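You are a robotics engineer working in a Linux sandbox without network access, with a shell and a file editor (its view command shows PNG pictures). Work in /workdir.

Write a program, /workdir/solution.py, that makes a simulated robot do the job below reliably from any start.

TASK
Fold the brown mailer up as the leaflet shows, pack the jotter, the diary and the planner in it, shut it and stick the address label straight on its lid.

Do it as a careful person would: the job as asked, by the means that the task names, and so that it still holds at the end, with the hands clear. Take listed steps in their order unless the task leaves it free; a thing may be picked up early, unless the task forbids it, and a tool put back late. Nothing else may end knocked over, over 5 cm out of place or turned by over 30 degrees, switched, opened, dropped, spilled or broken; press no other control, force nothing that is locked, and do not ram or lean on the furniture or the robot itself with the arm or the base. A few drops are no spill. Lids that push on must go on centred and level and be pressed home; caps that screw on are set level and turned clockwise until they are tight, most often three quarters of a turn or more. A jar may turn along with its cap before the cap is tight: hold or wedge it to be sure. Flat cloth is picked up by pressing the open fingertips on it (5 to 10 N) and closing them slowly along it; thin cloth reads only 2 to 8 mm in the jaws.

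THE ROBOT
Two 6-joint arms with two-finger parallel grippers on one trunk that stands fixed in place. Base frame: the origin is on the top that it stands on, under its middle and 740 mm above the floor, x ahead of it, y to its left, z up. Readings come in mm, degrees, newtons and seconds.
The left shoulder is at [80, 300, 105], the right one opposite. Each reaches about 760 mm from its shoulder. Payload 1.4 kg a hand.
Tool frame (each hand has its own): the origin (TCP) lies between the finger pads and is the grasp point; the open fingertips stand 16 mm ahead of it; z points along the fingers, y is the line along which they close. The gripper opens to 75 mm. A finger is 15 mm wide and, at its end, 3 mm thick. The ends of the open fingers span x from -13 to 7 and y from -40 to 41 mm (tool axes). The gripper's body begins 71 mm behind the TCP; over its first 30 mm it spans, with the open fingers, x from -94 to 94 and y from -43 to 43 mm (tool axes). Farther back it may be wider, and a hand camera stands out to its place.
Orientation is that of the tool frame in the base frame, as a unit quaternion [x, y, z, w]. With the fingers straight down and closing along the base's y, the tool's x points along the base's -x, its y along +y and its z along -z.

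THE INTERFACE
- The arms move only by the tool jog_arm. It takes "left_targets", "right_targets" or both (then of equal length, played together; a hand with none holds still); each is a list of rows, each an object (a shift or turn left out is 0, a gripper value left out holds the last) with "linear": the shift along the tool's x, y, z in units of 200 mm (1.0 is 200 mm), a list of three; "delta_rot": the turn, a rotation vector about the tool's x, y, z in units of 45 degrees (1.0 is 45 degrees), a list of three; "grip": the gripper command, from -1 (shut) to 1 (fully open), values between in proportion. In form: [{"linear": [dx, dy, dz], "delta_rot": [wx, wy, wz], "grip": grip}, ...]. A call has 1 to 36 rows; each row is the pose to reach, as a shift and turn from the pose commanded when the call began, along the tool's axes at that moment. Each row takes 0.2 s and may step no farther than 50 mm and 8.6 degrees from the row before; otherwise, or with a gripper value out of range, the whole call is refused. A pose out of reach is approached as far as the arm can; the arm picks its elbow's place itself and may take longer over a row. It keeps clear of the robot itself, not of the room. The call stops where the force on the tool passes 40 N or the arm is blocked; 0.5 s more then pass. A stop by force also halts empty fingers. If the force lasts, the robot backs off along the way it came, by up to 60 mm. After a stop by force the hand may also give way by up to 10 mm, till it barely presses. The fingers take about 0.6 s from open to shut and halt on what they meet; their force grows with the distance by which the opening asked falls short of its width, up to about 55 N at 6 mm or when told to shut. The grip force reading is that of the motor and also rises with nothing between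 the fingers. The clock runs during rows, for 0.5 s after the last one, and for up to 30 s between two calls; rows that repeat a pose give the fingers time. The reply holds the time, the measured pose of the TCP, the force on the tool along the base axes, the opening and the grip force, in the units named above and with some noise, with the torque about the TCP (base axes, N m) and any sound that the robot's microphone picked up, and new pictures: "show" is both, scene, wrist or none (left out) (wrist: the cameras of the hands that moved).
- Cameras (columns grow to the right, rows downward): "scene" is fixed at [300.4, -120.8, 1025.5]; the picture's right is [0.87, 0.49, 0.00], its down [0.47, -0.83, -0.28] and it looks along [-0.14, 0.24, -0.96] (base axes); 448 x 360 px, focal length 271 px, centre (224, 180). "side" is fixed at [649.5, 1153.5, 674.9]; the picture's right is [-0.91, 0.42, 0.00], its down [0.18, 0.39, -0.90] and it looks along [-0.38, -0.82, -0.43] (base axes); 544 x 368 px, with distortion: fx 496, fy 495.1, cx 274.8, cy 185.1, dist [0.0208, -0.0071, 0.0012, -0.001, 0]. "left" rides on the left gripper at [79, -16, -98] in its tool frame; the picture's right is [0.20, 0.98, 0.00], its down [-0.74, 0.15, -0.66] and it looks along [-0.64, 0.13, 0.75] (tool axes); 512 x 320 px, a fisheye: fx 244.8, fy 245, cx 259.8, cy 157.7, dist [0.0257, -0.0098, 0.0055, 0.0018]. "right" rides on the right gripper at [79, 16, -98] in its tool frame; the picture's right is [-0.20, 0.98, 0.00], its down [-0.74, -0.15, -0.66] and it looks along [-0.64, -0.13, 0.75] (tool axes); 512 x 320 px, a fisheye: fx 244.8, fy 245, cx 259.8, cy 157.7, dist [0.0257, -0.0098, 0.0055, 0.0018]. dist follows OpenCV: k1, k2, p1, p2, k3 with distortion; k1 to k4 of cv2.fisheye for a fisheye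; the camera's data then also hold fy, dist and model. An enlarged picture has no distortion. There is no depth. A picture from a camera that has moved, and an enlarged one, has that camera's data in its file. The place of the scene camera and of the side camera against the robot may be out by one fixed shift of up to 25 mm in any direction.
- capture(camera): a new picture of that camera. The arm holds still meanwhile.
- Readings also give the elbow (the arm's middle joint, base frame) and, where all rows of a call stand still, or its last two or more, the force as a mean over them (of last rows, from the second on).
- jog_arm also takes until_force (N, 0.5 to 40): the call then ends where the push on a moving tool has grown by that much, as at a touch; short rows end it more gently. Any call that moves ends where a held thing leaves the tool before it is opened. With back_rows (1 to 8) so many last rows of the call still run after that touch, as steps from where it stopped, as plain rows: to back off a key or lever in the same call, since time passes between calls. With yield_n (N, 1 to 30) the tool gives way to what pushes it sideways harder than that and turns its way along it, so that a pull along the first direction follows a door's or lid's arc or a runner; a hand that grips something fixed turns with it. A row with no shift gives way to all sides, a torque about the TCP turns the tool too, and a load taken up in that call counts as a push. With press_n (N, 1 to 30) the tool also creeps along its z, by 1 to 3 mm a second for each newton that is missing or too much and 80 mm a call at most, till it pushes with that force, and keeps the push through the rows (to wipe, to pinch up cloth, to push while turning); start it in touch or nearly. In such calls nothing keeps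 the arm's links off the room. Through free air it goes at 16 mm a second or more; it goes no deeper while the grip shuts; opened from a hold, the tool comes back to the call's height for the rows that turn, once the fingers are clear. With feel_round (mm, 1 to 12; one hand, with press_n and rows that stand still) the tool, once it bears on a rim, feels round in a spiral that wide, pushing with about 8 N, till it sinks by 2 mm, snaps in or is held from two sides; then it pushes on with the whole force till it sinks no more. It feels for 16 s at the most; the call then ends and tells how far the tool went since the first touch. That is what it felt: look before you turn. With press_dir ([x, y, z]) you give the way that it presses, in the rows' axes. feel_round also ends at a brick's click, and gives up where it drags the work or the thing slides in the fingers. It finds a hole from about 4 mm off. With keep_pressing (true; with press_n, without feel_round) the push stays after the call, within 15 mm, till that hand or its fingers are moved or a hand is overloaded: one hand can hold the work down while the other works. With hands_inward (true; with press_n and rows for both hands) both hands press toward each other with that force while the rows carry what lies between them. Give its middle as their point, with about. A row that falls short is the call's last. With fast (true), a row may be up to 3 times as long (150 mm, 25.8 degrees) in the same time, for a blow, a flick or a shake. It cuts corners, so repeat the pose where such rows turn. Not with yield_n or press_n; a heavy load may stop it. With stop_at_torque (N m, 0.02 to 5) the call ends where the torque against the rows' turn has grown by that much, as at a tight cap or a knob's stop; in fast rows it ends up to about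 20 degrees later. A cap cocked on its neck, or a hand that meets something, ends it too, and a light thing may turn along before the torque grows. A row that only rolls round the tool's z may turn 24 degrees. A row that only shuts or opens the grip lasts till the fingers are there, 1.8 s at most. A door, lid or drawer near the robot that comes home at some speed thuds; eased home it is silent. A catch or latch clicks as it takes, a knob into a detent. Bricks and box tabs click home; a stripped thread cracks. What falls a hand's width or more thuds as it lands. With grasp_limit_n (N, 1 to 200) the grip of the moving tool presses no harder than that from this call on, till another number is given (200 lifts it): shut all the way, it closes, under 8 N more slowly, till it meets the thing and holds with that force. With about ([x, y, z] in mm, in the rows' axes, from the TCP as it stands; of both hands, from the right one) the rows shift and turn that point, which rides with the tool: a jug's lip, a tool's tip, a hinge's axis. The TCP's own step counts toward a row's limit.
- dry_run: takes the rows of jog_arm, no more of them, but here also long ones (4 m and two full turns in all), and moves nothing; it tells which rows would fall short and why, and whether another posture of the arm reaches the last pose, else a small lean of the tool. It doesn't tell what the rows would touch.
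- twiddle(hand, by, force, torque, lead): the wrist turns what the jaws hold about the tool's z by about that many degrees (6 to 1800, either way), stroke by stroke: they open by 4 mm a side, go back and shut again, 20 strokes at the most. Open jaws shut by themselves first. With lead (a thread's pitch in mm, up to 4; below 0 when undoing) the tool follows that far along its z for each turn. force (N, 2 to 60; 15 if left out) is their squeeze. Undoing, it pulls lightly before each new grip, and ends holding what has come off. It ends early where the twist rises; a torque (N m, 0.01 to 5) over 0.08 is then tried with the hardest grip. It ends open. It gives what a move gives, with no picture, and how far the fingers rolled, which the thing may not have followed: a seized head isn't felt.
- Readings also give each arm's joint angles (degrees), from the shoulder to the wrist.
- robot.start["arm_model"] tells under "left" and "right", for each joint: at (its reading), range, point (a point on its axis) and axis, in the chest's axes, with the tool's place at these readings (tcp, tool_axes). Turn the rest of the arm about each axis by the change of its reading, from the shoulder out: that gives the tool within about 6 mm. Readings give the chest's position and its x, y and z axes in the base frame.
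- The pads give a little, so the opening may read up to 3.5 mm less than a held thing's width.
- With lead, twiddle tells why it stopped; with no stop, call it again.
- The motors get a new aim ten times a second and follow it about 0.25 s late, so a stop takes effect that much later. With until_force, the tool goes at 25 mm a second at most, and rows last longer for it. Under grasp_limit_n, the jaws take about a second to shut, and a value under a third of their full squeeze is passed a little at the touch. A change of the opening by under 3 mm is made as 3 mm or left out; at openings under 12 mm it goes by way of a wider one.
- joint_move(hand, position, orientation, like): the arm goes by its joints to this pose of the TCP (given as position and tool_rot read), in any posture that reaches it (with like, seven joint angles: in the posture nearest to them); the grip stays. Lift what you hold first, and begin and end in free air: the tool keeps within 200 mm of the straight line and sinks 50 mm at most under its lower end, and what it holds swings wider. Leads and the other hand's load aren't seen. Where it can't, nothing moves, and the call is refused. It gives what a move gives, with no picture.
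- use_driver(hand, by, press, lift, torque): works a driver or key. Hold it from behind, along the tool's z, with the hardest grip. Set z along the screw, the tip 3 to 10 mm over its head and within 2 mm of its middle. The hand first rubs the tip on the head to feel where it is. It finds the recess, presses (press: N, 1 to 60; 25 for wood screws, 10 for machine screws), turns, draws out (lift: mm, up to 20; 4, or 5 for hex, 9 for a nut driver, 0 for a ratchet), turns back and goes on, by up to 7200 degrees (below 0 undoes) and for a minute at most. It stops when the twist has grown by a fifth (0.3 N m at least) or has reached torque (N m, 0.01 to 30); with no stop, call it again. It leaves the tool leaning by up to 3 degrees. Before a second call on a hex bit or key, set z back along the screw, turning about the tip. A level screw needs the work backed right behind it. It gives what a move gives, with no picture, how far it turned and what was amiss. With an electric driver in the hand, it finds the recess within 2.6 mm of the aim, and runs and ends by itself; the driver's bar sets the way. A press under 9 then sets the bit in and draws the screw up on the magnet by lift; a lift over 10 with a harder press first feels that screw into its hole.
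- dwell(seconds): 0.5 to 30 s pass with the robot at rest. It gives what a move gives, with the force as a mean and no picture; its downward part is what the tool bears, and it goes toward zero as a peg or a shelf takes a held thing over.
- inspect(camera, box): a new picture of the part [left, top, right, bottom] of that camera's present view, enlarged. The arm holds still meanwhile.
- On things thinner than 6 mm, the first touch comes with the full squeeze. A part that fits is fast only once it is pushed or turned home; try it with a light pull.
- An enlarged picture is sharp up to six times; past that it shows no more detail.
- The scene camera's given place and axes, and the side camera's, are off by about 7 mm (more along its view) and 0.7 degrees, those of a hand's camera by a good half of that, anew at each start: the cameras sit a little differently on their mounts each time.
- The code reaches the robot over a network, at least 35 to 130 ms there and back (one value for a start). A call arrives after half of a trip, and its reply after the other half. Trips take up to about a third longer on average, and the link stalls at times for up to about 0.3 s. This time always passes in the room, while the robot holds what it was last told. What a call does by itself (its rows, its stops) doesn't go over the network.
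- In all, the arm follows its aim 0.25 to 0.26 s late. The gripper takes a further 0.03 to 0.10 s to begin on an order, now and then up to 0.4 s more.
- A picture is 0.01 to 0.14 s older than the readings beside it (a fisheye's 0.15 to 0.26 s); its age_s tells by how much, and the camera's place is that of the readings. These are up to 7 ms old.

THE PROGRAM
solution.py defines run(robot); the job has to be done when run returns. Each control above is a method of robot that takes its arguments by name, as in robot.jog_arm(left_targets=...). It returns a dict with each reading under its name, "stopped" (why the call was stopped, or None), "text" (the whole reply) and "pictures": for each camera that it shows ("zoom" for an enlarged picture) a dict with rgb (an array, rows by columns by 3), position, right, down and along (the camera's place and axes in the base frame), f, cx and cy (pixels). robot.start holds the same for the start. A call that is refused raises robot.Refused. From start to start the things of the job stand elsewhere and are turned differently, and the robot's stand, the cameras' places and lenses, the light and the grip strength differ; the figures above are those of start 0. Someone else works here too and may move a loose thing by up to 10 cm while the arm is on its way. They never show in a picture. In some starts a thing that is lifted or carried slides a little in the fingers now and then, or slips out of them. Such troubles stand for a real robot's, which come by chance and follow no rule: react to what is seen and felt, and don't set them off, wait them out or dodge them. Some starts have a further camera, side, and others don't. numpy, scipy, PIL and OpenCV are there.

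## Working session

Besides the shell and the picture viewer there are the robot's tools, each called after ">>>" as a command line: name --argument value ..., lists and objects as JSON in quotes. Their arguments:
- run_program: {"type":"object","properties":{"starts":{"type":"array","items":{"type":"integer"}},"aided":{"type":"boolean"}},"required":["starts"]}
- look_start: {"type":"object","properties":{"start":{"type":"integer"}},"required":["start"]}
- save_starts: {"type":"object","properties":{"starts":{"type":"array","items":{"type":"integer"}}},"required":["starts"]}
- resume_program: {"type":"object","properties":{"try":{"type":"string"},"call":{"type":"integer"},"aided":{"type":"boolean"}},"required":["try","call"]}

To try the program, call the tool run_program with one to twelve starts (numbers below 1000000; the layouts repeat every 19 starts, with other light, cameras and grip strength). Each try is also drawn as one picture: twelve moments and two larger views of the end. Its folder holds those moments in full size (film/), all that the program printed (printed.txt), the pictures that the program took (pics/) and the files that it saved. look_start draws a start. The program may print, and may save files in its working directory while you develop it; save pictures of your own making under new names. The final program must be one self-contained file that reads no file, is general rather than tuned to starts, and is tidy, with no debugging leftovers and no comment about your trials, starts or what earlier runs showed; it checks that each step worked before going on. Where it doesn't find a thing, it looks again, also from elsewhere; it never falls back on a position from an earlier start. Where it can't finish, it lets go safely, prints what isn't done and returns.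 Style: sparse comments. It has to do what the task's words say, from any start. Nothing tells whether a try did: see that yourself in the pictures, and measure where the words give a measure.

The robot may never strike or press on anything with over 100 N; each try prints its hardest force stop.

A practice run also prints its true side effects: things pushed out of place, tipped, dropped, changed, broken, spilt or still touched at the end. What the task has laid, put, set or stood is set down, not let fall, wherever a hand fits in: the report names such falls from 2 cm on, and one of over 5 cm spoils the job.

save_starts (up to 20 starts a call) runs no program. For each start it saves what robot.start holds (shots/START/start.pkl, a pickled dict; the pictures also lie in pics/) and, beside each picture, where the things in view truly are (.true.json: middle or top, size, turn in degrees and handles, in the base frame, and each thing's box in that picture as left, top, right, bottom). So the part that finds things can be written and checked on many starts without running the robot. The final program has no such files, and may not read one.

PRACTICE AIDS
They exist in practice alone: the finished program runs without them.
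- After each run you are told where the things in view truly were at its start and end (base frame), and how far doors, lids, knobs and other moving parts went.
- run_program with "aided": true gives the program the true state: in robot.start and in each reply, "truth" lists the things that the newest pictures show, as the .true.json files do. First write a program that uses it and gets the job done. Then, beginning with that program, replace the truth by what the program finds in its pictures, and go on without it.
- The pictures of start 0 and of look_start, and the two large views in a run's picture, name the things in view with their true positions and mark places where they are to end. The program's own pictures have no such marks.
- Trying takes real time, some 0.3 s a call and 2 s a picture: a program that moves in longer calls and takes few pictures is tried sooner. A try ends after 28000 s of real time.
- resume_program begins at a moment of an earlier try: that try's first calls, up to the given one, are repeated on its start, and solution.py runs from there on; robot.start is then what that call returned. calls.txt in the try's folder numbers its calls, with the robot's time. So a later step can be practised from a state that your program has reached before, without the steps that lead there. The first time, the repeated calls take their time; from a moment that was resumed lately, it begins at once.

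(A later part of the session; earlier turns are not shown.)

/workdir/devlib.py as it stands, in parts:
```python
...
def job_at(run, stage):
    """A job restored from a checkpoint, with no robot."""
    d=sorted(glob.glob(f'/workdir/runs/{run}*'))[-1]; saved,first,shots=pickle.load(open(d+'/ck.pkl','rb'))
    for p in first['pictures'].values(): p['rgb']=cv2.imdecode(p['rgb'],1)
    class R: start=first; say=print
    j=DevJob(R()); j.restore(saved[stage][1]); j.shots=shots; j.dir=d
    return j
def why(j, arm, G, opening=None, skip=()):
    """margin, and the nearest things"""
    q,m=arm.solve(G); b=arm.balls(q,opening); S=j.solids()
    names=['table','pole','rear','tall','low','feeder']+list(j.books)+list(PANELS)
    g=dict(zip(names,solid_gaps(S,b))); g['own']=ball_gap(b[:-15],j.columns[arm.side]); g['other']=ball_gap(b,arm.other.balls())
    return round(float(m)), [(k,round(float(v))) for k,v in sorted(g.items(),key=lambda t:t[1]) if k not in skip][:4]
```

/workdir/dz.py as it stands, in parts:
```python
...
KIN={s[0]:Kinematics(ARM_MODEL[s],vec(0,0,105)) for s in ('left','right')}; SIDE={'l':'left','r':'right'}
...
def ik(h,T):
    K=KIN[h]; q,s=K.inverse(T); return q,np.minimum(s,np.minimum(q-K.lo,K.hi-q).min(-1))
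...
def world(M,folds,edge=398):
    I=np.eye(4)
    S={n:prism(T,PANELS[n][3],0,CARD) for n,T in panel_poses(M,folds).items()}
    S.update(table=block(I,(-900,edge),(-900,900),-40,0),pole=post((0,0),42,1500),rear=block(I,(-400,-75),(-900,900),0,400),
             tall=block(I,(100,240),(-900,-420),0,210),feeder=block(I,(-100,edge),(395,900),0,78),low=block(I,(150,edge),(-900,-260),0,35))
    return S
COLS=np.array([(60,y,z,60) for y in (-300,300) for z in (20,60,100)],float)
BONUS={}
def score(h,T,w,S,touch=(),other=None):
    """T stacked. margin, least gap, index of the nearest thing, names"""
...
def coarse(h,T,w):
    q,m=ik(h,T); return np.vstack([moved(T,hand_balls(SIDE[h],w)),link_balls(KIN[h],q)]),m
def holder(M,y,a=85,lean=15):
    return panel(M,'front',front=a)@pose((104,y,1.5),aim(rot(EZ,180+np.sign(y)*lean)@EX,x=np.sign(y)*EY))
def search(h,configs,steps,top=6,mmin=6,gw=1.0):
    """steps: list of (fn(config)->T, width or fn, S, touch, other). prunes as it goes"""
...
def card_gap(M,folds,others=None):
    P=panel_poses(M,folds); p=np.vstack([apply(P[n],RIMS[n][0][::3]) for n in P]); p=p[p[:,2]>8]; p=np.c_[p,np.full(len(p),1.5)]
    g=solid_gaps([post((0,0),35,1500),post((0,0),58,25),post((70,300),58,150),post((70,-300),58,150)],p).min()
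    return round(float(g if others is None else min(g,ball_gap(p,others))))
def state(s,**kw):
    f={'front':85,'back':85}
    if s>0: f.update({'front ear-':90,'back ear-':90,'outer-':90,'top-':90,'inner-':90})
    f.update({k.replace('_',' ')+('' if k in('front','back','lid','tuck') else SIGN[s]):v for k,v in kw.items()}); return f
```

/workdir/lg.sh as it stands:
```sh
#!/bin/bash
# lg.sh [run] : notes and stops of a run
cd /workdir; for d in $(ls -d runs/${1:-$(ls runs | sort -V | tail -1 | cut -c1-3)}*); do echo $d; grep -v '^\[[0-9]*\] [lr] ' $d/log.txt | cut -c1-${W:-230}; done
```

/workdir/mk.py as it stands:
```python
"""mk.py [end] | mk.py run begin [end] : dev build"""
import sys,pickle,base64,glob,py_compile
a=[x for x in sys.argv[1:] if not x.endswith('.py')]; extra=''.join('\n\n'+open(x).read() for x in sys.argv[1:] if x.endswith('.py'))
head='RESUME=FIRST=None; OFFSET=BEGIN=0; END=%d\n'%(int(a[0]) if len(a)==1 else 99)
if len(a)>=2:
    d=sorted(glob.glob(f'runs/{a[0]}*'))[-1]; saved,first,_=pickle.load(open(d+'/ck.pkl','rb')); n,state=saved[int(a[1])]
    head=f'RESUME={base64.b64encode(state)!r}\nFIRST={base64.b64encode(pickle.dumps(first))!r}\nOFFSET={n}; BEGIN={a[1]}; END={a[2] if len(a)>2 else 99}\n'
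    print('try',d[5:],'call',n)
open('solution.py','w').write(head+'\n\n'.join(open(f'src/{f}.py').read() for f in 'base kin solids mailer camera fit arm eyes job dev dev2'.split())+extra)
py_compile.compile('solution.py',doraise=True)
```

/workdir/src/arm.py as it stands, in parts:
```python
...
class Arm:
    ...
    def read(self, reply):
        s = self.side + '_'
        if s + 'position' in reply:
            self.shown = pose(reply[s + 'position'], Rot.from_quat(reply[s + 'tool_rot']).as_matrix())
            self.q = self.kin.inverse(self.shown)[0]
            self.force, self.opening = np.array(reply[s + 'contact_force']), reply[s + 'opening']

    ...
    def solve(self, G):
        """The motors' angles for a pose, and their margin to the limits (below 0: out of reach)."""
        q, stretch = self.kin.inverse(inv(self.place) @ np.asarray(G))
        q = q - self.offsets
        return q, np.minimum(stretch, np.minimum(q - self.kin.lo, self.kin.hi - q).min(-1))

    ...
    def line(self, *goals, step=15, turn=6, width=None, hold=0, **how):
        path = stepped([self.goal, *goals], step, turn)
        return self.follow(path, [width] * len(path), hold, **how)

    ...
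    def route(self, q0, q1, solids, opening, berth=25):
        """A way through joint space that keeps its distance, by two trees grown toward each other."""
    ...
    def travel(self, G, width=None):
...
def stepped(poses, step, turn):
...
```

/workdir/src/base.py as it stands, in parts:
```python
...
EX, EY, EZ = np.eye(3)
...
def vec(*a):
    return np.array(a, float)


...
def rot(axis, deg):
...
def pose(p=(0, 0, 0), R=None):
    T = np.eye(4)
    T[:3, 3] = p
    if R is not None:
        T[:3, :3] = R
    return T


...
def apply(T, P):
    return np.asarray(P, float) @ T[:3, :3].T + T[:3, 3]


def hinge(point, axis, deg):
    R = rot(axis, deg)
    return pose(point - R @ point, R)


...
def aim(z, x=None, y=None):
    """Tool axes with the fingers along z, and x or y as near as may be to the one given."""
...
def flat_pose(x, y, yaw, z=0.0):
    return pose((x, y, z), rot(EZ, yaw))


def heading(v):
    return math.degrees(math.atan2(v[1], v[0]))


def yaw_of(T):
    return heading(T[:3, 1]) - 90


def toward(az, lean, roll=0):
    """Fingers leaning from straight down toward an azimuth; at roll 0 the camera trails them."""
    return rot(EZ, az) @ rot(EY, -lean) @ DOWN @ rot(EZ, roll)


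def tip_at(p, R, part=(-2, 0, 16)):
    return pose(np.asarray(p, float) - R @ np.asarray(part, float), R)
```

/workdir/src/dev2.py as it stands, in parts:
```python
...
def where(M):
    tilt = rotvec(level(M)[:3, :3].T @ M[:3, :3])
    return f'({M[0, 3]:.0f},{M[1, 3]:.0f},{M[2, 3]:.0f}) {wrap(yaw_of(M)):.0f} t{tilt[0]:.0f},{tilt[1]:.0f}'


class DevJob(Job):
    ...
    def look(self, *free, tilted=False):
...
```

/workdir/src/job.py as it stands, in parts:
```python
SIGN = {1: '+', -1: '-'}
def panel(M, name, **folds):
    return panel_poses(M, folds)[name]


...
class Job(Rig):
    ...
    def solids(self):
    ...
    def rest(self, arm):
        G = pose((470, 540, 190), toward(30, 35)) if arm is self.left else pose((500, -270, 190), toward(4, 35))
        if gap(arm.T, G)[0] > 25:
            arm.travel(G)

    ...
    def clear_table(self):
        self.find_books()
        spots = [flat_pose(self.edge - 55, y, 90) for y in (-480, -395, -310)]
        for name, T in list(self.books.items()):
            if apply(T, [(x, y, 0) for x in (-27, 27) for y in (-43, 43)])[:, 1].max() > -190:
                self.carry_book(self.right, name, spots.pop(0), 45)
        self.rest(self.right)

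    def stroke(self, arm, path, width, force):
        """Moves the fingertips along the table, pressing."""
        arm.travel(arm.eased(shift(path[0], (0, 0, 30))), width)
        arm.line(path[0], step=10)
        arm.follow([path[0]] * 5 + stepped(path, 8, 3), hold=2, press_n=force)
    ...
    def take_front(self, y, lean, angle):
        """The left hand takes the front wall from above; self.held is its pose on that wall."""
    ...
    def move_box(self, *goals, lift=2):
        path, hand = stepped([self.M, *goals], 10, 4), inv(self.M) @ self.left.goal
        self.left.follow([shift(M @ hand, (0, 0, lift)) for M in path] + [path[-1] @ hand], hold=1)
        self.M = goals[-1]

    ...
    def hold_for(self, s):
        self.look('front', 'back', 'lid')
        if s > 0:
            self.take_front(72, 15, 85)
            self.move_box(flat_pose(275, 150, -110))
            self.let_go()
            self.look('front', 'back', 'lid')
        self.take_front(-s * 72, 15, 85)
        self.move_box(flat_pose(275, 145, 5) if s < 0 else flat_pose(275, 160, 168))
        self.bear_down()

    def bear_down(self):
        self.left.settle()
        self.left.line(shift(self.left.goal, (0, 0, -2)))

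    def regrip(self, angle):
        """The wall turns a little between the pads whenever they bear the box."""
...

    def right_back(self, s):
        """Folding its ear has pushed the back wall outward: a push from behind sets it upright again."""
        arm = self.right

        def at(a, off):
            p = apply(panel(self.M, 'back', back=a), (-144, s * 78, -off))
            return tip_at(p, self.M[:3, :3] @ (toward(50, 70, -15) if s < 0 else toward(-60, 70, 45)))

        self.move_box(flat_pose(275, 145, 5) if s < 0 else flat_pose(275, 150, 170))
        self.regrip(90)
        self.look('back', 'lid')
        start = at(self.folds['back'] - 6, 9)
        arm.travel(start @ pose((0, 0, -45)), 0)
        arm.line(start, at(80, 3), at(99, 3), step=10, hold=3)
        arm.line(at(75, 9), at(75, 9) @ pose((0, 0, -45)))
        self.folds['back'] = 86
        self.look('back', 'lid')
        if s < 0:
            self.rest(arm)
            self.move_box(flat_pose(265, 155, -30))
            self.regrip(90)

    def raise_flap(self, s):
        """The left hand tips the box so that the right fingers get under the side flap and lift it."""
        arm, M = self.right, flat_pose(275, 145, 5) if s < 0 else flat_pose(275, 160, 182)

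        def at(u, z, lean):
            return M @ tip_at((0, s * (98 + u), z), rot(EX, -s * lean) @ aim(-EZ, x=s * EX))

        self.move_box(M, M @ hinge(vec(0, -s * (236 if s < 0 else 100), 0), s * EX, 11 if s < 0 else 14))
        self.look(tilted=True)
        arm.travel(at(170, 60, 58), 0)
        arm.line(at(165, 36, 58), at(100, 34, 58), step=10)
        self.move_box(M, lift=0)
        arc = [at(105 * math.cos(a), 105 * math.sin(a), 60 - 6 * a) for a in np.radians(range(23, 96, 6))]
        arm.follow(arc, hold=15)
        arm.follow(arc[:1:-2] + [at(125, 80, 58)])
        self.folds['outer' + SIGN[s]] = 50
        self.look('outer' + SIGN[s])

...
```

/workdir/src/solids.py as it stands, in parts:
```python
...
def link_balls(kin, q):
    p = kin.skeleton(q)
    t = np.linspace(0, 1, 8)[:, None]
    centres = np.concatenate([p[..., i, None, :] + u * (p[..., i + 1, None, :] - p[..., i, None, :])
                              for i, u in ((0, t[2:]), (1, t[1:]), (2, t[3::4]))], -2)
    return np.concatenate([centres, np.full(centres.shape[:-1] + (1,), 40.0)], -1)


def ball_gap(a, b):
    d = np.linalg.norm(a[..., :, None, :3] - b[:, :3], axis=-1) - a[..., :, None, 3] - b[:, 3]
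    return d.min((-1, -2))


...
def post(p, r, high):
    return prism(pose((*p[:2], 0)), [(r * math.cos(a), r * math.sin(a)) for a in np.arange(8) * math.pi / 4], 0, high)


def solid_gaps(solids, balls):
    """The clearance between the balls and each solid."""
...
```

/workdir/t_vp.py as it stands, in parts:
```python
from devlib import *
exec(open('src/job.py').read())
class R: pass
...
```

```bash
cd /workdir && ./lg.sh | sed 's/was.*is //; s/fe+=-1. //; s/be+=-1. //'
```

```text
runs/041_start1
[153] #### stage 7 fold_ear[-1, 'back']
[154] # look 155 (273,146,0) 5 t-0,-0 fe-=-11 f=85 b=83 l=-4
[159] # look 160 (273,146,0) 5 t-0,-0 f=85 b=65 be-=157 l=-4
[163] # look 164 (273,146,0) 5 t-0,0 fe-=-11 f=85 b=64 be-=94 l=-4
[163] #### stage 8 fold_ear[-1, 'front']
[164] # look 165 (273,146,0) 5 t-0,0 fe-=-11 f=85 b=64 be-=94 l=-4
[168] # look 169 (272,146,0) 5 t-0,0 fe-=166 f=85 b=65 be-=94
[172] # look 173 (272,146,0) 5 t-0,0 fe-=99 f=85 b=64 be-=94 be+=-11
[172] #### stage 9 raise_flap[-1]
[174] # look 175 (277,147,34) 6 t-10,-6 o+=4 fe-=99 f=78 b=66 be-=94
[180] # look 181 (275,147,1) 5 t-0,0 f=79 b=67 o-=47 be+=-9
[180] #### stage 10 right_back[-1]
[183] # look 184 (276,145,0) 5 t0,-0 f=79 b=67 o-=46 be+=-9
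[188] # look 189 (275,145,0) 5 t0,0 f=90 b=68 o-=46 be+=-9
[188] # ight_back
    arm.travel(start @ pose((0, 0, -45)), 0)
    ~~~~~~~~~~^^^^^^^^^^^^^^^^^^^^^^^^^^^^^^
  File "solution.py", line 635, in travel
    way = self.route(self.q, q1, self.rig.solids(), self.opening)
  File "solution.py", line 617, in route
    return self.route(q0, q1, solids, opening, 10)
           ~~~~~~~~~~^^^^^^^^^^^^^^^^^^^^^^^^^^^^^
  File "solution.py", line 619, in route
    raise Trouble(f'no free way for the {self.side} arm')
<run_path>.Trouble: no free way for the right arm
```

```bash
cd /workdir && cat > /tmp/a.py <<'E'
from devlib import *
import time
j=job_at('041',10); sh=j.shots[-1]; j.M,j.folds=sh['M'],sh['folds']; s=-1; arm=j.right
def at(a,off,R): return tip_at(apply(panel(j.M,'back',back=a),(-144,s*78,-off)),j.M[:3,:3]@R)
print(why(j,arm,arm.T,0))
for R in (toward(50,70,-15),toward(70,60,-105),toward(60,40,-105),toward(70,50,-105)):
  G=at(62,9,R)
  for d in (0,45): print(d,why(j,arm,G@pose((0,0,-d)),0),arm.solve(G@pose((0,0,-d)))[0])
  t=time.time()
  try: print(len(arm.route(arm.q,arm.solve(G@pose((0,0,-45)))[0],j.solids(),0)))
  except Trouble: print('fail')
  print(time.time()-t)
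E
python3 - < /tmp/a.py
```

```text
(30, [('inner-', 31), ('low', 50), ('tall', 66), ('table', 77)])
0 (19, [('wing-', -4), ('lid', 7), ('table', 10), ('tuck', 12)]) [ 87.1 -13.3 155.6 -31.  118.9   2.2]
45 (16, [('pole', 10), ('tall', 20), ('wing-', 23), ('table', 26)]) [ 93.8 -27.  158.7 -18.6 125.    5.6]
fail
3.162557363510132
0 (14, [('wing-', 3), ('lid', 10), ('pole', 15), ('back ear-', 16)]) [ 81.8 -15.9 160.7 -26.8  94.7 -96.5]
45 (12, [('tall', 1), ('wing-', 12), ('pole', 14), ('lid', 29)]) [ 83.3 -34.5 163.3 -10.8  96.1 -95.7]
5
2.115886926651001
0 (34, [('wing-', -7), ('lid', -2), ('tuck', 2), ('pole', 10)]) [ 85.1 -10.4 137.1  12.8 101.4 -84.3]
45 (36, [('pole', 4), ('wing-', 4), ('lid', 15), ('tuck', 26)]) [ 87.6 -19.7 135.5  24.2 103.  -82.3]
4
2.0496039390563965
0 (22, [('wing-', -4), ('lid', 9), ('back ear-', 17), ('pole', 18)]) [ 81.1 -16.9 150.7  -5.9  93.5 -96. ]
45 (23, [('wing-', 5), ('tall', 11), ('pole', 12), ('lid', 23)]) [ 82.2 -30.7 151.    7.7  94.3 -95.3]
5
2.242021083831787
```

```bash
cd /workdir && cat > /tmp/a.py <<'E'
from dz import *
BONUS.update({'wing':12})
for s,Ms in ((-1,[flat_pose(275,145,5),flat_pose(265,155,-30),flat_pose(285,150,-20)]),(1,[flat_pose(275,150,170)])):
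  for M in Ms:
    outer=47
    other=coarse('l',holder(M,-s*72,88),3)[0]
    def fn(b,back=0,off=9):
        return lambda c: tip_at(apply(panel(M,'back',back=b),(-190,s*122,-off)),M[:3,:3]@toward(-s*c[0],c[1],-s*c[2]))@pose((0,0,-back))
    def W(b): return world(M,state(s,back=b,back_ear=90,front_ear=90,outer=outer))
    w='wing'+SIGN[s]
    steps=[(fn(56,45),0,W(64),(),other),(fn(56),0,W(64),(w,),other),(fn(78,0,3),0,W(78),(w,),other),(fn(94,0,3),0,W(94),(w,),other)]
    r=search('r',itertools.product(range(20,130,10),range(40,101,10),range(-120,181,15)),steps,top=4)
    print(s,where(M),outer); [print('  ',x) for x in r]
E
python3 - < /tmp/a.py
```

```text
-1 (275,145,0) 5 t0,0 47
   (32, (70, 50, 45), 33, 32, 'tall@0')
   (32, (60, 40, 30), 45, 32, 'lid@2')
   (31, (70, 40, 45), 44, 31, 'wing-@0')
   (30, (80, 50, 15), 37, 30, 'wing-@0')
-1 (265,155,0) -30 t0,0 47
   (4, (120, 40, 120), 7, 4, 'pole@0')
   (0, (120, 50, 0), 52, 0, 'pole@1')
   (-2, (120, 40, 0), 53, -2, 'pole@1')
   (-4, (120, 60, 0), 38, -4, 'pole@0')
-1 (285,150,0) -20 t0,0 47
   (25, (110, 60, 15), 34, 25, 'wing-@0')
   (24, (120, 70, 0), 24, 26, 'wing-@0')
   (22, (120, 60, 0), 36, 22, 'wing-@0')
   (22, (120, 60, 15), 37, 22, 'wing-@0')
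1 (275,150,0) 170 t0,0 47
   (34, (100, 70, -30), 36, 34, 'lid@2')
   (33, (90, 60, -75), 38, 33, 'wing+@0')
   (33, (90, 60, -60), 39, 33, 'lid@2')
   (33, (90, 70, 0), 34, 33, 'lid@2')
```

```bash
cd /workdir && cat > /tmp/a.py <<'E'
from dz import *
def roll_steps(M,s,pitch=30,x=6):
    def at(u, z, lean, width):
        R = rot(EX, -s * lean) @ rot(EY, pitch) @ aim(-EZ, x=EX)
        return M @ tip_at((x, s * (98 + u), z), R, (-2, -s * np.sign(R[1, 1]) * width / 2, 16))
    def rolled(phi):
        c, n = math.cos(math.radians(phi)), math.sin(math.radians(phi))
        inner = vec(-6.5 * phi / 180, 66.8) + 42 * vec(-n, c) + 1.5 * vec(c, n)
        span = inner - vec(1.5, np.interp(phi, (45, 90, 135, 180), (45, 42, 33, 24.8)))
        width = float(np.linalg.norm(span))
        return at(*inner, min(58, heading(span * (-1, 1))), width), width
    out=[(at(105 * math.cos(a), 105 * math.sin(a), 58 - 5 * a, 0),0,dict(outer=np.degrees(a)+8)) for a in np.radians((35,60,82))]
    out+=[(*rolled(p),dict(outer=90,top=p/2,inner=p/2)) for p in (20,60,100,140,180)]
    return out
res=[]
for s in (-1,):
  for x in (250,270,290,310):
    for y in (120,150,180):
      for yaw in (-35,-25,-15,-5):
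        M=flat_pose(x,y,yaw); other,mh=coarse('l',holder(M,-s*72,90),3)
        best=None
        for pitch in (20,30,40):
          m=g=99
          for T,w,f in roll_steps(M,s,pitch):
            a,b,n=score('r',T[None],w,world(M,state(s,back_ear=90,front_ear=90,**f)),[k+SIGN[s] for k in ('outer','top','inner','front ear','back ear')],other)
            m=min(m,a[0])
            if b[0]<g: g,what=b[0],n[0]
          r=(round(min(m,g+3)),x,y,yaw,pitch,round(m),round(g),str(what),round(mh),card_gap(M,state(s,back=80),link_balls(KIN['l'],ik('l',holder(M,72,90))[0])))
          if best is None or r>best: best=r
        res.append(best)
for yaw in (-35,-25,-15,-5):
    for r in sorted([r for r in res if r[3]==yaw],reverse=True)[:4]: print(r)
E
python3 - < /tmp/a.py
```

```text
(17, 310, 180, -35, 30, 17, 19, 'base', 8, 56)
(15, 290, 180, -35, 30, 15, 19, 'base', 9, 55)
(15, 270, 180, -35, 20, 15, 12, 'lid', 10, 49)
(13, 310, 150, -35, 40, 16, 10, 'front', 13, 53)
(15, 290, 180, -25, 20, 15, 12, 'lid', 17, 59)
(15, 270, 180, -25, 30, 15, 19, 'base', 18, 54)
(15, 250, 180, -25, 30, 15, 19, 'base', 19, 46)
(14, 310, 150, -25, 20, 14, 12, 'lid', 21, 54)
(8, 250, 180, -15, 20, 8, 12, 'lid', 27, 46)
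(4, 270, 180, -15, 20, 4, 12, 'lid', 26, 54)
(2, 250, 150, -15, 20, 2, 12, 'lid', 31, 54)
(1, 290, 180, -15, 20, 1, 12, 'lid', 25, 59)
(-17, 250, 180, -5, 20, -17, 12, 'wing-', 31, 42)
(-22, 270, 180, -5, 20, -22, 12, 'lid', 31, 53)
(-25, 290, 180, -5, 20, -25, 12, 'lid', 30, 62)
(-27, 250, 150, -5, 20, -27, 12, 'wing-', 33, 43)
```

```bash
cd /workdir && python3 - <<'E'
s=open('src/job.py').read()
a=s.index('    def right_back(self'); b=s.index('    def raise_flap')
s=s[:a]+'''    def right_back(self, s):
        """Folding its ear has pushed the back wall outward: a push on the wing sets it upright again."""
        arm = self.right

        def at(a, off):
            p = apply(panel(self.M, 'back', back=a), (-190, s * 122, -off))
            return tip_at(p, self.M[:3, :3] @ (toward(70, 50, 45) if s < 0 else toward(-90, 62, 45)))

        self.move_box(flat_pose(275, 145, 5) if s < 0 else flat_pose(275, 150, 170))
        self.look('back', 'lid')
        start = at(self.folds['back'] - 8, 9)
        arm.travel(start @ pose((0, 0, -45)), 0)
        arm.line(start, at(80, 3), at(97, 3), step=10, hold=3)
        self.look('back', 'lid')
        arm.line(at(76, 9), at(76, 9) @ pose((0, 0, -45)))
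        self.folds['back'] = 86
        self.look('back', 'lid')
        if s < 0:
            self.rest(arm)
            self.move_box(flat_pose(265, 155, -30))
        self.regrip(90)

'''+s[b:]
open('src/job.py','w').write(s)
E
python3 mk.py 041 10 12
```

```text
try 041_start1 call 180
```

>>> resume_program --try "041_start1" --call 180 --aided true

```text
start 1: the program ran to its end; ended at 558 s after 29 calls; force stops 0; side effects: none; picture: runs/042_start1/film.png
truly, at the start (base frame, mm): brown mailer middle [240.0, 153.0, 2.0], turned 84.0 degrees; jotter middle [303.0, -129.0, 8.0], turned 105.0 degrees; brown mailer inside top [236.0, 154.0, 3.0], turned 84.0 degrees; diary middle [193.0, -196.0, 8.0], turned 93.0 degrees; planner middle [83.0, -112.0, 8.0], turned 106.0 degrees; address label middle [217.0, 475.0, 75.0], turned 107.0 degrees; brown mailer right front ear middle [341.0, 265.0, 2.0], turned to -0.0 degrees (shut 90.0, open 0.0); spare roller middle [258.0, -350.0, 17.0], turned 90.0 degrees; brown mailer right wall top middle [256.0, 319.0, 2.0], turned to 0.0 degrees (shut 90.0, open 0.0); brown mailer right outer wall middle [253.0, 284.0, 2.0], turned to -0.0 degrees (shut 90.0, open 0.0); brown mailer right inner wall middle [259.0, 354.0, 2.0], turned to 0.0 degrees (shut 90.0, open 0.0); brown mailer front wall middle [331.0, 144.0, 2.0], turned to 0.0 degrees (shut 90.0, open 0.0); brown mailer right back ear middle [162.0, 283.0, 2.0], turned to 0.0 degrees (shut 90.0, open 0.0); nylon spacer middle [198.0, -500.0, 122.0], turned 90.0 degrees; rubber roller middle [198.0, -500.0, 145.0], turned 90.0 degrees; worn roller middle [198.0, -500.0, 99.0], turned 90.0 degrees
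truly, at the end (base frame, mm): brown mailer middle [266.0, 146.0, 2.0], turned 60.0 degrees; jotter middle [336.0, -486.0, 8.0], turned 90.0 degrees; brown mailer inside top [263.0, 148.0, 3.0], turned 60.0 degrees; diary middle [338.0, -403.0, 8.0], turned 90.0 degrees; planner middle [338.0, -316.0, 8.0], turned 89.0 degrees; address label middle [217.0, 475.0, 75.0], turned 107.0 degrees; brown mailer left wall top middle [219.0, 63.0, 67.0], turned to 79.2 degrees (shut 90.0, open 0.0); brown mailer left front ear middle [247.0, 47.0, 33.0], turned to 89.5 degrees (shut 90.0, open 0.0); brown mailer right front ear middle [382.0, 219.0, 33.0], turned to -10.9 degrees (shut 90.0, open 0.0); brown mailer left inner wall middle [221.0, 66.0, 36.0], turned to 100.0 degrees (shut 90.0, open 0.0); brown mailer left outer wall middle [217.0, 60.0, 34.0], turned to 89.6 degrees (shut 90.0, open 0.0); brown mailer front wall middle [317.0, 116.0, 34.0], turned to 89.7 degrees (shut 90.0, open 0.0); brown mailer left back ear middle [187.0, 81.0, 35.0], turned to 89.5 degrees (shut 90.0, open 0.0); brown mailer left lid wing middle [145.0, 87.0, 123.0], turned to 1.4 degrees (shut 90.0, open 0.0); brown mailer right outer wall middle [331.0, 259.0, 2.0], turned to 0.1 degrees (shut 90.0, open 0.0); brown mailer right lid wing middle [255.0, 280.0, 123.0], turned to 0.9 degrees (shut 90.0, open 0.0)
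truly, parts that move: brown mailer right front ear turns from 90 (shut) to 0 (open) degrees: -0 at the start, -10.9 to -0 on the way, -10.9 at the end; brown mailer right wall top turns from 90 (shut) to 0 (open) degrees: 0 at the start, 0 to 1.8 on the way, 1.1 at the end; brown mailer right outer wall turns from 90 (shut) to 0 (open) degrees: -0 at the start, -0 to 4.1 on the way, 0.1 at the end; brown mailer right inner wall turns from 90 (shut) to 0 (open) degrees: 0 at the start, 0 to 1.5 on the way, 1.2 at the end; brown mailer front wall turns from 90 (shut) to 0 (open) degrees: 0 at the start, 0 to 89.7 on the way, 89.7 at the end; brown mailer right back ear turns from 90 (shut) to 0 (open) degrees: 0 at the start, -10.7 to 0 on the way, -9 at the end; brown mailer back wall turns from 90 (shut) to 0 (open) degrees: 83.3 at the start, 64.5 to 86.1 on the way, 83.8 at the end; brown mailer right lid wing turns from 90 (shut) to 0 (open) degrees: 1 at the start, 0.9 to 1 on the way, 0.9 at the end
```

```bash
cd /workdir && sed -i "s/| cut -c1-/| sed 's,was.*is ,,; s,fe+=-1. ,,; s,be+=-[0-9]* ,,' | cut -c1-/" lg.sh && ./lg.sh
```

```text
runs/042_start1
[180] #### stage 10 right_back[-1]
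[182] # look 183 was (275,145,0) 5 t0,0 is (276,145,1) 5 t-0,0 fe+=-11 f=78 b=67 o-=46 be+=-9
[185] # look 186 was (276,145,1) 5 t-0,0 is (276,147,4) 5 t0,3 fe+=-11 f=82 b=92 o-=46 be-=94 be+=-9 w-=11
[187] # look 188 was (276,147,4) 5 t0,3 is (276,147,0) 5 t-0,-0 fe+=-11 f=79 b=86 o-=46 be+=-9 l=-2
[192] # look 193 was (265,155,0) -30 t0,0 is (265,151,0) -29 t0,0 fe+=-11 fe-=99 f=79 b=85 be+=-9 l=-2
[195] #### stage 11 roll_side[-1]
[196] # look 197 was (265,151,0) -29 t0,0 is (264,152,0) -29 t0,-0 fe+=-11 fe-=99 f=90 b=83 be+=-9 l=-3
[200] # look 201 was (264,152,0) -29 t0,-0 is (264,152,0) -29 t-0,0 fe+=-11 fe-=99 i-=9 t-=11 f=90 b=83 o-=91 be-=94 l=-3
[202] ! 551.7 [229, 64, 44] e [-4, 2, 6] 1 F [0, -1, 1] o 9.6 {'stopped': 'stopped in row 35 (right hand): the held thing left the tool; the commanded pose is now th'}
[203] # look 204 was (264,152,0) -29 t-0,0 is (265,154,0) -29 t-0,0 fe+=-11 fe-=90 i-=101 t-=80 f=90 b=84 o-=90 be-=90 l=-3
[209] # look 210 was (265,154,0) -29 t-0,0 is (265,154,0) -29 t0,-0 fe+=-11 fe-=90 i-=100 t-=79 f=90 b=83 o-=90 be-=90 l=-3
```

```bash
cd /workdir; cat > lg.sh <<'E'
#!/bin/bash
cd /workdir; for d in $(ls -d runs/${1:-$(ls runs | sort -V | tail -1 | cut -c1-3)}*); do echo $d; grep -v '^\[[0-9]*\] [lr] ' $d/log.txt | sed -E 's/look [0-9]+ was.* is /look /; s/[fb]e\+=-[0-9]+ //g' | cut -c1-${W:-230}; done
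E
python3 mk.py 042 12
```

```text
try 042_start1 call 209
```

>>> resume_program --try "042_start1" --call 209 --aided true

```text
start 1: the program ran to its end; ended at 576 s after 11 calls; force stops 0; side effects: none; picture: runs/043_start1/film.png
truly, at the start (base frame, mm): brown mailer middle [240.0, 153.0, 2.0], turned 84.0 degrees; jotter middle [303.0, -129.0, 8.0], turned 105.0 degrees; brown mailer inside top [236.0, 154.0, 3.0], turned 84.0 degrees; diary middle [193.0, -196.0, 8.0], turned 93.0 degrees; planner middle [83.0, -112.0, 8.0], turned 106.0 degrees; address label middle [217.0, 475.0, 75.0], turned 107.0 degrees; brown mailer right front ear middle [341.0, 265.0, 2.0], turned to -0.0 degrees (shut 90.0, open 0.0); spare roller middle [258.0, -350.0, 17.0], turned 90.0 degrees; brown mailer right wall top middle [256.0, 319.0, 2.0], turned to 0.0 degrees (shut 90.0, open 0.0); brown mailer right outer wall middle [253.0, 284.0, 2.0], turned to -0.0 degrees (shut 90.0, open 0.0); brown mailer right inner wall middle [259.0, 354.0, 2.0], turned to 0.0 degrees (shut 90.0, open 0.0); brown mailer front wall middle [331.0, 144.0, 2.0], turned to 0.0 degrees (shut 90.0, open 0.0); brown mailer right back ear middle [162.0, 283.0, 2.0], turned to 0.0 degrees (shut 90.0, open 0.0); nylon spacer middle [198.0, -500.0, 122.0], turned 90.0 degrees; rubber roller middle [198.0, -500.0, 145.0], turned 90.0 degrees; worn roller middle [198.0, -500.0, 99.0], turned 90.0 degrees
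truly, at the end (base frame, mm): brown mailer middle [269.0, 149.0, 2.0], turned 36.0 degrees; jotter middle [336.0, -486.0, 8.0], turned 90.0 degrees; brown mailer inside top [267.0, 153.0, 3.0], turned 36.0 degrees; diary middle [338.0, -403.0, 8.0], turned 90.0 degrees; planner middle [338.0, -316.0, 8.0], turned 89.0 degrees; address label middle [217.0, 475.0, 75.0], turned 107.0 degrees; brown mailer left front ear middle [213.0, 64.0, 35.0], turned to 89.5 degrees (shut 90.0, open 0.0); brown mailer left wall top middle [192.0, 93.0, 67.0], turned to 79.1 degrees (shut 90.0, open 0.0); brown mailer lid middle [224.0, 211.0, 123.0], turned to -3.3 degrees (shut 90.0, open 0.0); brown mailer front wall middle [306.0, 99.0, 34.0], turned to 84.8 degrees (shut 90.0, open 0.0); brown mailer left inner wall middle [195.0, 95.0, 36.0], turned to 100.1 degrees (shut 90.0, open 0.0); brown mailer left outer wall middle [190.0, 91.0, 34.0], turned to 89.6 degrees (shut 90.0, open 0.0); brown mailer right lid wing middle [314.0, 276.0, 123.0], turned to 0.9 degrees (shut 90.0, open 0.0); brown mailer tuck flap middle [215.0, 223.0, 208.0], turned to -0.7 degrees (shut 90.0, open 0.0); brown mailer left back ear middle [171.0, 122.0, 36.0], turned to 89.5 degrees (shut 90.0, open 0.0); brown mailer back wall middle [232.0, 200.0, 34.0], turned to 83.5 degrees (shut 90.0, open 0.0)
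truly, parts that move: brown mailer right front ear turns from 90 (shut) to 0 (open) degrees: -0 at the start, -10.9 to -0 on the way, -10.9 at the end; brown mailer right wall top turns from 90 (shut) to 0 (open) degrees: 0 at the start, 0 to 1.2 on the way, 1 at the end; brown mailer right outer wall turns from 90 (shut) to 0 (open) degrees: -0 at the start, -0 to 0.8 on the way, 0.3 at the end; brown mailer right inner wall turns from 90 (shut) to 0 (open) degrees: 0 at the start, 0 to 1.3 on the way, 1.2 at the end; brown mailer front wall turns from 90 (shut) to 0 (open) degrees: 0 at the start, 0 to 89.7 on the way, 84.8 at the end; brown mailer right back ear turns from 90 (shut) to 0 (open) degrees: 0 at the start, -9 to 0 on the way, -9 at the end; brown mailer left inner wall turns from 90 (shut) to 0 (open) degrees: 1.4 at the start, 1.3 to 100.6 on the way, 100.1 at the end; brown mailer left wall top turns from 90 (shut) to 0 (open) degrees: 1.3 at the start, 1.2 to 79.8 on the way, 79.1 at the end
EXC
```

```bash
cd /workdir && ./lg.sh
```

```text
runs/043_start1
[209] #### stage 12 hold_for[1]
[210] # look (265,154,0) -29 t0,-0 fe-=90 i-=100 t-=79 f=90 b=83 o-=90 be-=90 l=-3
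[215] ! 565.6 [364, 148, 48] e [43, 81, 2] 56 F [1, 8, 0] o 2.2 {'left hand out of rea': 'row 8 (row 8: the arm would meet the other arm; short by 8.0 mm and 4.0 degrees)'}
[218] # look (268,157,0) -53 t0,-0 fe-=90 i-=100 t-=79 f=85 b=83 o-=90 be-=90 l=-3
[220] ! 576.0 [308, 157, 150] e [69, 106, 50] 51 F [-2, 4, -2] o 59.5 {'left hand out of rea': 'row 30 (row 30: the arm would meet the other arm; short by 19.0 mm and 7.0 degrees)'}
[220] #  "solution.py", line 1326, in run
    step(*args)
    ~~~~^^^^^^^
  File "solution.py", line 1023, in hold_for
    self.take_front(-s * 72, 15, 85)
    ~~~~~~~~~~~~~~~^^^^^^^^^^^^^^^^^
  File "solution.py", line 957, in take_front
    arm.travel(arm.eased(G @ pose((0, 0, -55))), 60)
    ~~~~~~~~~~^^^^^^^^^^^^^^^^^^^^^^^^^^^^^^^^^^^^^^
  File "solution.py", line 641, in travel
    raise Trouble(f'the {self.side} arm was stopped on its way')
<run_path>.Trouble: the left arm was stopped on its way
```

```bash
cd /workdir && cat > /tmp/a.py <<'E'
from dz import *
f=state(1,back=84,front=88)
for y in (72,0,-72):
  for lean in (15,):
    print('y',y)
    for yaw in list(range(-210,181,15)):
        M=flat_pose(275,150,yaw); out=[]
        for flip in (1,-1):
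            sg=np.sign(y) or 1
            T=panel(M,'front',front=88)@pose((104,y,1.5),aim(rot(EZ,180+np.sign(y)*lean)@EX,x=flip*sg*EY))
            m,g,n=score('l',T[None],3,world(M,f),('front',))
            out.append(f'{m[0]:4.0f} {g[0]:4.0f} {n[0]:10s}')
        print(yaw,*out,card_gap(M,f))
E
python3 - < /tmp/a.py | awk 'NF<3 || $2>0 || $5>0 || $6>0' | head -90
```

```text
y 72
-210    1   11 front ear+   26   -0 front ear+ 100
-195  -15   11 front ear+   22    0 front ear+ 117
-180  -30   11 front ear+   18   -0 front ear+ 98
-165  -43   11 front ear+   14    0 front ear+ 83
-150  -55   11 front ear+   10   -0 front ear+ 76
-135  -58   11 front ear+    6    0 front ear+ 87
-120  -47   11 front ear+    4    0 front ear+ 59
-105  -36   11 front ear+    4   -2 wing-      40
-90  -26   11 front ear+    5  -23 tuck       37
-75  -15   11 front ear+    8  -11 tuck       68
-60   -4   11 front ear+   12   -0 front ear+ 97
-45    7   11 front ear+   17   -0 front ear+ 108
-30   19   11 front ear+   22   -0 front ear+ 116
-15   27   11 front ear+   27   -0 front ear+ 99
0   31   11 front ear+   30    0 front ear+ 67
15   35   11 front ear+   17   -0 front ear+ 44
30   38   11 front ear+    3   -0 front ear+ 32
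45   40   11 front ear+  -15   -8 rear       48
60   37   11 front ear+  -40  -58 rear       51
75   34   11 front ear+  -47  -61 rear       35
90   33    9 rear         -7   -0 front ear+ 47
105   34   11 front ear+   23   -0 front ear+ 81
120   31   11 front ear+   30   -0 front ear+ 107
135   20   11 front ear+   29   -0 front ear+ 95
150    1   11 front ear+   26   -0 front ear+ 100
165  -15   11 front ear+   22    0 front ear+ 117
180  -30   11 front ear+   18   -0 front ear+ 98
y 0
-210   31   25 top-         31   26 front ear+ 100
-195   14   25 top-         32   26 front ear+ 117
-180   -7   25 top-         32   26 front ear+ 98
-165  -29   25 top-         32   26 front ear+ 83
-150  -49   25 top-         31   26 front ear+ 76
-135  -57   25 top-         30   26 front ear+ 87
-120  -40   25 top-         29   26 front ear+ 59
-105  -24   25 top-         28   26 front ear+ 40
-90  -10   25 top-         27   19 wing-      37
-75    3   25 top-         26   26 front ear+ 68
-60   16   25 top-         26   26 front ear+ 97
-45   27   25 top-         26   26 front ear+ 108
-30   26   25 top-         27   26 front ear+ 116
-15   26   25 top-         20   26 front ear+ 99
0   26   25 top-          7   26 front ear+ 67
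15   27   25 top-         -6   26 front ear+ 44
30   27   21 wing+       -19   26 front ear+ 32
45   28   25 top-        -34   26 front ear+ 48
60   29   25 top-        -51   26 front ear+ 51
75   31   25 top-        -56   26 front ear+ 35
90   31   25 top-        -36   26 front ear+ 47
105   32   25 top-        -15   26 front ear+ 81
120   32   25 top-          7   26 front ear+ 107
135   31   25 top-         27   26 front ear+ 95
150   31   25 top-         31   26 front ear+ 100
165   14   25 top-         32   26 front ear+ 117
180   -7   25 top-         32   26 front ear+ 98
y -72
-210   13    8 inner-       28   -6 inner-     100
-195   29    8 inner-       30   -6 inner-     117
-180   33    8 inner-       29   -6 inner-     98
-165   33    8 inner-        5  -51 rear       83
-150   33    8 inner-      -33  -59 rear       76
-135   36    8 inner-      -52   -6 inner-     87
-120   40    8 inner-      -23   -6 inner-     59
-105   39    8 inner-       -3   -6 inner-     40
-90   36    8 inner-       13   -6 inner-     37
-75   33    8 inner-       25   -6 inner-     68
-60   28    8 inner-       29   -6 inner-     97
-45   23    8 inner-       24   -6 inner-     108
-30   11    8 inner-       19   -6 inner-     116
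-15   -0    8 inner-       14   -6 inner-     99
0  -11    8 inner-        9   -6 inner-     67
15  -22    8 inner-        6  -26 tuck       44
30  -33    8 inner-        4  -11 wing+      32
45  -43    8 inner-        4   -6 inner-     48
60  -54    8 inner-        6   -6 inner-     51
75  -59    8 inner-        8   -6 inner-     35
90  -47    8 inner-       12   -6 inner-     47
105  -34    8 inner-       16   -6 inner-     81
120  -20    8 inner-       21   -6 inner-     107
135   -5    8 inner-       25   -6 inner-     95
150   13    8 inner-       28   -6 inner-     100
165   29    8 inner-       30   -6 inner-     117
180   33    8 inner-       29   -6 inner-     98
```

```bash
cd /workdir && python3 - <<'E'
s=open('src/job.py').read()
a=s.index('        if s > 0:\n            self.take_front(72'); b=s.index('    def bear_down')
s=s[:a]+'''        self.rest(self.right)
        self.take_front(-s * 70, 15, 86)
        self.move_box(*([flat_pose(275, 145, 5)] if s < 0 else [flat_pose(280, 140, -110), flat_pose(275, 160, 168)]))
        self.bear_down()

'''+s[b:]
open('src/job.py','w').write(s)
E
python3 mk.py 042 12
```

```text
try 042_start1 call 209
```

>>> resume_program --try "042_start1" --call 209 --aided true

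```text
start 1: the program ran to its end; ended at 588 s after 12 calls; force stops 0; side effects: order front is still touched; picture: runs/044_start1/film.png
truly, at the start (base frame, mm): brown mailer middle [240.0, 153.0, 2.0], turned 84.0 degrees; jotter middle [303.0, -129.0, 8.0], turned 105.0 degrees; brown mailer inside top [236.0, 154.0, 3.0], turned 84.0 degrees; diary middle [193.0, -196.0, 8.0], turned 93.0 degrees; planner middle [83.0, -112.0, 8.0], turned 106.0 degrees; address label middle [217.0, 475.0, 75.0], turned 107.0 degrees; brown mailer right front ear middle [341.0, 265.0, 2.0], turned to -0.0 degrees (shut 90.0, open 0.0); spare roller middle [258.0, -350.0, 17.0], turned 90.0 degrees; brown mailer right wall top middle [256.0, 319.0, 2.0], turned to 0.0 degrees (shut 90.0, open 0.0); brown mailer right outer wall middle [253.0, 284.0, 2.0], turned to -0.0 degrees (shut 90.0, open 0.0); brown mailer right inner wall middle [259.0, 354.0, 2.0], turned to 0.0 degrees (shut 90.0, open 0.0); brown mailer front wall middle [331.0, 144.0, 2.0], turned to 0.0 degrees (shut 90.0, open 0.0); brown mailer right back ear middle [162.0, 283.0, 2.0], turned to 0.0 degrees (shut 90.0, open 0.0); nylon spacer middle [198.0, -500.0, 122.0], turned 90.0 degrees; rubber roller middle [198.0, -500.0, 145.0], turned 90.0 degrees; worn roller middle [198.0, -500.0, 99.0], turned 90.0 degrees
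truly, at the end (base frame, mm): brown mailer middle [277.0, 143.0, 2.0], turned -52.0 degrees; jotter middle [336.0, -486.0, 8.0], turned 90.0 degrees; brown mailer inside top [280.0, 146.0, 3.0], turned -52.0 degrees; diary middle [338.0, -403.0, 8.0], turned 90.0 degrees; planner middle [338.0, -316.0, 8.0], turned 89.0 degrees; address label middle [217.0, 475.0, 75.0], turned 107.0 degrees; brown mailer left front ear middle [191.0, 197.0, 35.0], turned to 89.5 degrees (shut 90.0, open 0.0); brown mailer left inner wall middle [221.0, 215.0, 36.0], turned to 100.1 degrees (shut 90.0, open 0.0); brown mailer left wall top middle [219.0, 218.0, 67.0], turned to 79.1 degrees (shut 90.0, open 0.0); brown mailer left outer wall middle [217.0, 221.0, 34.0], turned to 89.6 degrees (shut 90.0, open 0.0); brown mailer front wall middle [229.0, 106.0, 34.0], turned to 86.0 degrees (shut 90.0, open 0.0); brown mailer left back ear middle [248.0, 241.0, 36.0], turned to 89.6 degrees (shut 90.0, open 0.0); brown mailer back wall middle [327.0, 182.0, 34.0], turned to 83.4 degrees (shut 90.0, open 0.0); brown mailer left lid wing middle [269.0, 277.0, 123.0], turned to 1.4 degrees (shut 90.0, open 0.0); brown mailer lid middle [337.0, 190.0, 123.0], turned to -3.2 degrees (shut 90.0, open 0.0); brown mailer right front ear middle [299.0, 7.0, 32.0], turned to -10.9 degrees (shut 90.0, open 0.0)
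truly, parts that move: brown mailer right front ear turns from 90 (shut) to 0 (open) degrees: -0 at the start, -10.9 to -0 on the way, -10.9 at the end; brown mailer right wall top turns from 90 (shut) to 0 (open) degrees: 0 at the start, 0 to 1.1 on the way, 1.1 at the end; brown mailer right outer wall turns from 90 (shut) to 0 (open) degrees: -0 at the start, -0 to 0.1 on the way, 0.1 at the end; brown mailer right inner wall turns from 90 (shut) to 0 (open) degrees: 0 at the start, 0 to 1.1 on the way, 1.1 at the end; brown mailer front wall turns from 90 (shut) to 0 (open) degrees: 0 at the start, 0 to 89.7 on the way, 86 at the end; brown mailer right back ear turns from 90 (shut) to 0 (open) degrees: 0 at the start, -9 to 0 on the way, -9 at the end; brown mailer left wall top turns from 90 (shut) to 0 (open) degrees: 79.2 at the start, 79.1 to 79.2 on the way, 79.1 at the end; brown mailer left front ear turns from 90 (shut) to 0 (open) degrees: 89.5 at the start, 89.5 to 89.5 on the way, 89.5 at the end
EXC
```

```bash
cd /workdir && ./lg.sh | sed 's/fe-=90 //; s/be-=90 //; s/o-=90 //; s/i-=10. t-=.. //'
```

```text
runs/044_start1
[209] #### stage 12 hold_for[1]
[210] # look (265,154,0) -29 t0,-0 f=90 b=83 l=-3
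[219] ! 586.8 [185, 167, 49] e [-44, -75, 3] 50 F [1, -2, 0] o 2.4 {'left hand out of rea': "row 30 (row 30: the arm would meet the robot's body; short by 5.0 mm and 2.0 degrees)"}
[220] #### stage 13 fold_ear[1, 'back']
[221] # look (276,151,0) -142 t-0,-0 f=86 b=83 l=-3
[221] # Traceback (most recent call last):
  File "solution.py", line 1322, in run
    step(*args)
    ~~~~^^^^^^^
  File "solution.py", line 1049, in fold_ear
    arm.travel(at(-30) @ pose((0, 0, -50)), 0)
    ~~~~~~~~~~^^^^^^^^^^^^^^^^^^^^^^^^^^^^^^^^
  File "solution.py", line 631, in travel
    raise Trouble(f'out of reach for the {self.side} arm')
<run_path>.Trouble: out of reach for the right arm
```

```bash
cd /workdir && cat > /tmp/a.py <<'E'
from dz import *
f=state(1,back=84,front=88)
def chk(way):
    out=[]
    for M in stepped([flat_pose(*w) for w in way],25,12):
        T=holder(M,-70,88); b,m=coarse('l',T,3)
        out.append(f'{yaw_of(M):.0f}:{m:.0f}/{ball_gap(b[:-15],COLS):.0f}/{solid_gaps([post((0,0),45,1500)],b)[0]:.0f}/{card_gap(M,f,b[-15:])}')
    print(*out)
chk([(265,154,-29),(280,140,-110),(275,160,-192)])
chk([(265,154,-29),(280,120,-85),(305,115,-140),(275,160,-192)])
chk([(265,154,-29),(290,110,-100),(305,110,-150),(285,150,-192)])
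E
python3 - < /tmp/a.py
```

```text
-41:19/210/149/54 -52:26/202/111/56 -64:29/188/75/62 -75:33/174/59/66 -87:36/160/53/48 -98:38/135/55/40 -110:40/98/88/54 -122:41/56/128/69 -133:37/19/135/89 -145:35/-5/147/80 -157:33/-1/160/80 -169:33/27/164/86 -180:32/61/173/96 -192:29/69/189/108
-40:18/215/146/53 -51:25/211/119/54 -63:28/203/87/59 -74:31/194/56/65 -85:34/185/48/70 -96:37/167/52/59 -107:40/131/62/68 -118:42/96/98/87 -129:43/65/135/108 -140:43/43/143/108 -150:39/24/159/108 -161:37/25/168/103 -171:36/44/171/102 -182:33/69/177/105 -192:29/69/189/108
-41:19/215/145/53 -53:26/212/118/54 -64:29/204/84/60 -76:32/195/57/67 -88:35/186/51/71 -100:38/163/54/65 -110:41/130/65/77 -120:42/97/98/94 -130:44/67/133/108 -140:43/46/139/108 -150:42/37/149/108 -160:39/34/169/108 -171:38/51/174/108 -182:35/79/181/108 -192:31/82/191/108
```

```bash
cd /workdir && python3 - <<'E'
s=open('src/job.py').read()
s=s.replace('''        self.move_box(*([flat_pose(275, 145, 5)] if s < 0 else [flat_pose(280, 140, -110), flat_pose(275, 160, 168)]))
''','''        if s < 0:
            self.move_box(flat_pose(275, 145, 5))
        else:
            tip = hinge(vec(0, -100, 0), EX, 4)
            self.move_box(self.M @ tip, flat_pose(290, 110, -100) @ tip, flat_pose(305, 110, -150) @ tip,
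                          flat_pose(275, 160, 168) @ tip, flat_pose(275, 160, 168))
''')
open('src/job.py','w').write(s)
E
python3 mk.py 042 12
```

```text
try 042_start1 call 209
```

>>> resume_program --try "042_start1" --call 209 --aided true

```text
start 1: the program ran to its end; ended at 728 s after 67 calls; force stops 0; side effects: none; picture: runs/045_start1/film.png
truly, at the start (base frame, mm): brown mailer middle [240.0, 153.0, 2.0], turned 84.0 degrees; jotter middle [303.0, -129.0, 8.0], turned 105.0 degrees; brown mailer inside top [236.0, 154.0, 3.0], turned 84.0 degrees; diary middle [193.0, -196.0, 8.0], turned 93.0 degrees; planner middle [83.0, -112.0, 8.0], turned 106.0 degrees; address label middle [217.0, 475.0, 75.0], turned 107.0 degrees; brown mailer right front ear middle [341.0, 265.0, 2.0], turned to -0.0 degrees (shut 90.0, open 0.0); spare roller middle [258.0, -350.0, 17.0], turned 90.0 degrees; brown mailer right wall top middle [256.0, 319.0, 2.0], turned to 0.0 degrees (shut 90.0, open 0.0); brown mailer right outer wall middle [253.0, 284.0, 2.0], turned to -0.0 degrees (shut 90.0, open 0.0); brown mailer right inner wall middle [259.0, 354.0, 2.0], turned to 0.0 degrees (shut 90.0, open 0.0); brown mailer front wall middle [331.0, 144.0, 2.0], turned to 0.0 degrees (shut 90.0, open 0.0); brown mailer right back ear middle [162.0, 283.0, 2.0], turned to 0.0 degrees (shut 90.0, open 0.0); nylon spacer middle [198.0, -500.0, 122.0], turned 90.0 degrees; rubber roller middle [198.0, -500.0, 145.0], turned 90.0 degrees; worn roller middle [198.0, -500.0, 99.0], turned 90.0 degrees
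truly, at the end (base frame, mm): brown mailer middle [272.0, 143.0, 2.0], turned -101.0 degrees; jotter middle [336.0, -486.0, 8.0], turned 90.0 degrees; brown mailer inside top [276.0, 142.0, 3.0], turned -101.0 degrees; diary middle [338.0, -403.0, 8.0], turned 90.0 degrees; planner middle [338.0, -316.0, 8.0], turned 89.0 degrees; address label middle [217.0, 475.0, 75.0], turned 107.0 degrees; brown mailer right wall top middle [254.0, 49.0, 67.0], turned to 81.8 degrees (shut 90.0, open 0.0); brown mailer right front ear middle [222.0, 56.0, 33.0], turned to 89.5 degrees (shut 90.0, open 0.0); brown mailer left wall top middle [290.0, 236.0, 67.0], turned to 78.4 degrees (shut 90.0, open 0.0); brown mailer left front ear middle [258.0, 242.0, 33.0], turned to 89.5 degrees (shut 90.0, open 0.0); brown mailer right inner wall middle [254.0, 53.0, 36.0], turned to 97.5 degrees (shut 90.0, open 0.0); brown mailer right outer wall middle [253.0, 46.0, 34.0], turned to 89.6 degrees (shut 90.0, open 0.0); brown mailer left inner wall middle [289.0, 233.0, 36.0], turned to 100.8 degrees (shut 90.0, open 0.0); brown mailer left outer wall middle [291.0, 240.0, 34.0], turned to 89.7 degrees (shut 90.0, open 0.0); brown mailer right back ear middle [286.0, 43.0, 33.0], turned to 89.5 degrees (shut 90.0, open 0.0); brown mailer front wall middle [214.0, 154.0, 34.0], turned to 90.0 degrees (shut 90.0, open 0.0)
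truly, parts that move: brown mailer right front ear turns from 90 (shut) to 0 (open) degrees: -0 at the start, -11 to 157.8 on the way, 89.5 at the end; brown mailer right wall top turns from 90 (shut) to 0 (open) degrees: 0 at the start, 0 to 81.9 on the way, 81.8 at the end; brown mailer right outer wall turns from 90 (shut) to 0 (open) degrees: -0 at the start, -0 to 90.5 on the way, 89.6 at the end; brown mailer right inner wall turns from 90 (shut) to 0 (open) degrees: 0 at the start, 0 to 98.5 on the way, 97.5 at the end; brown mailer front wall turns from 90 (shut) to 0 (open) degrees: 0 at the start, 0 to 90 on the way, 90 at the end; brown mailer right back ear turns from 90 (shut) to 0 (open) degrees: 0 at the start, -9 to 159.7 on the way, 89.5 at the end; brown mailer left wall top turns from 90 (shut) to 0 (open) degrees: 79.2 at the start, 78.4 to 79.2 on the way, 78.4 at the end; brown mailer left front ear turns from 90 (shut) to 0 (open) degrees: 89.5 at the start, 89.5 to 89.5 on the way, 89.5 at the end
```

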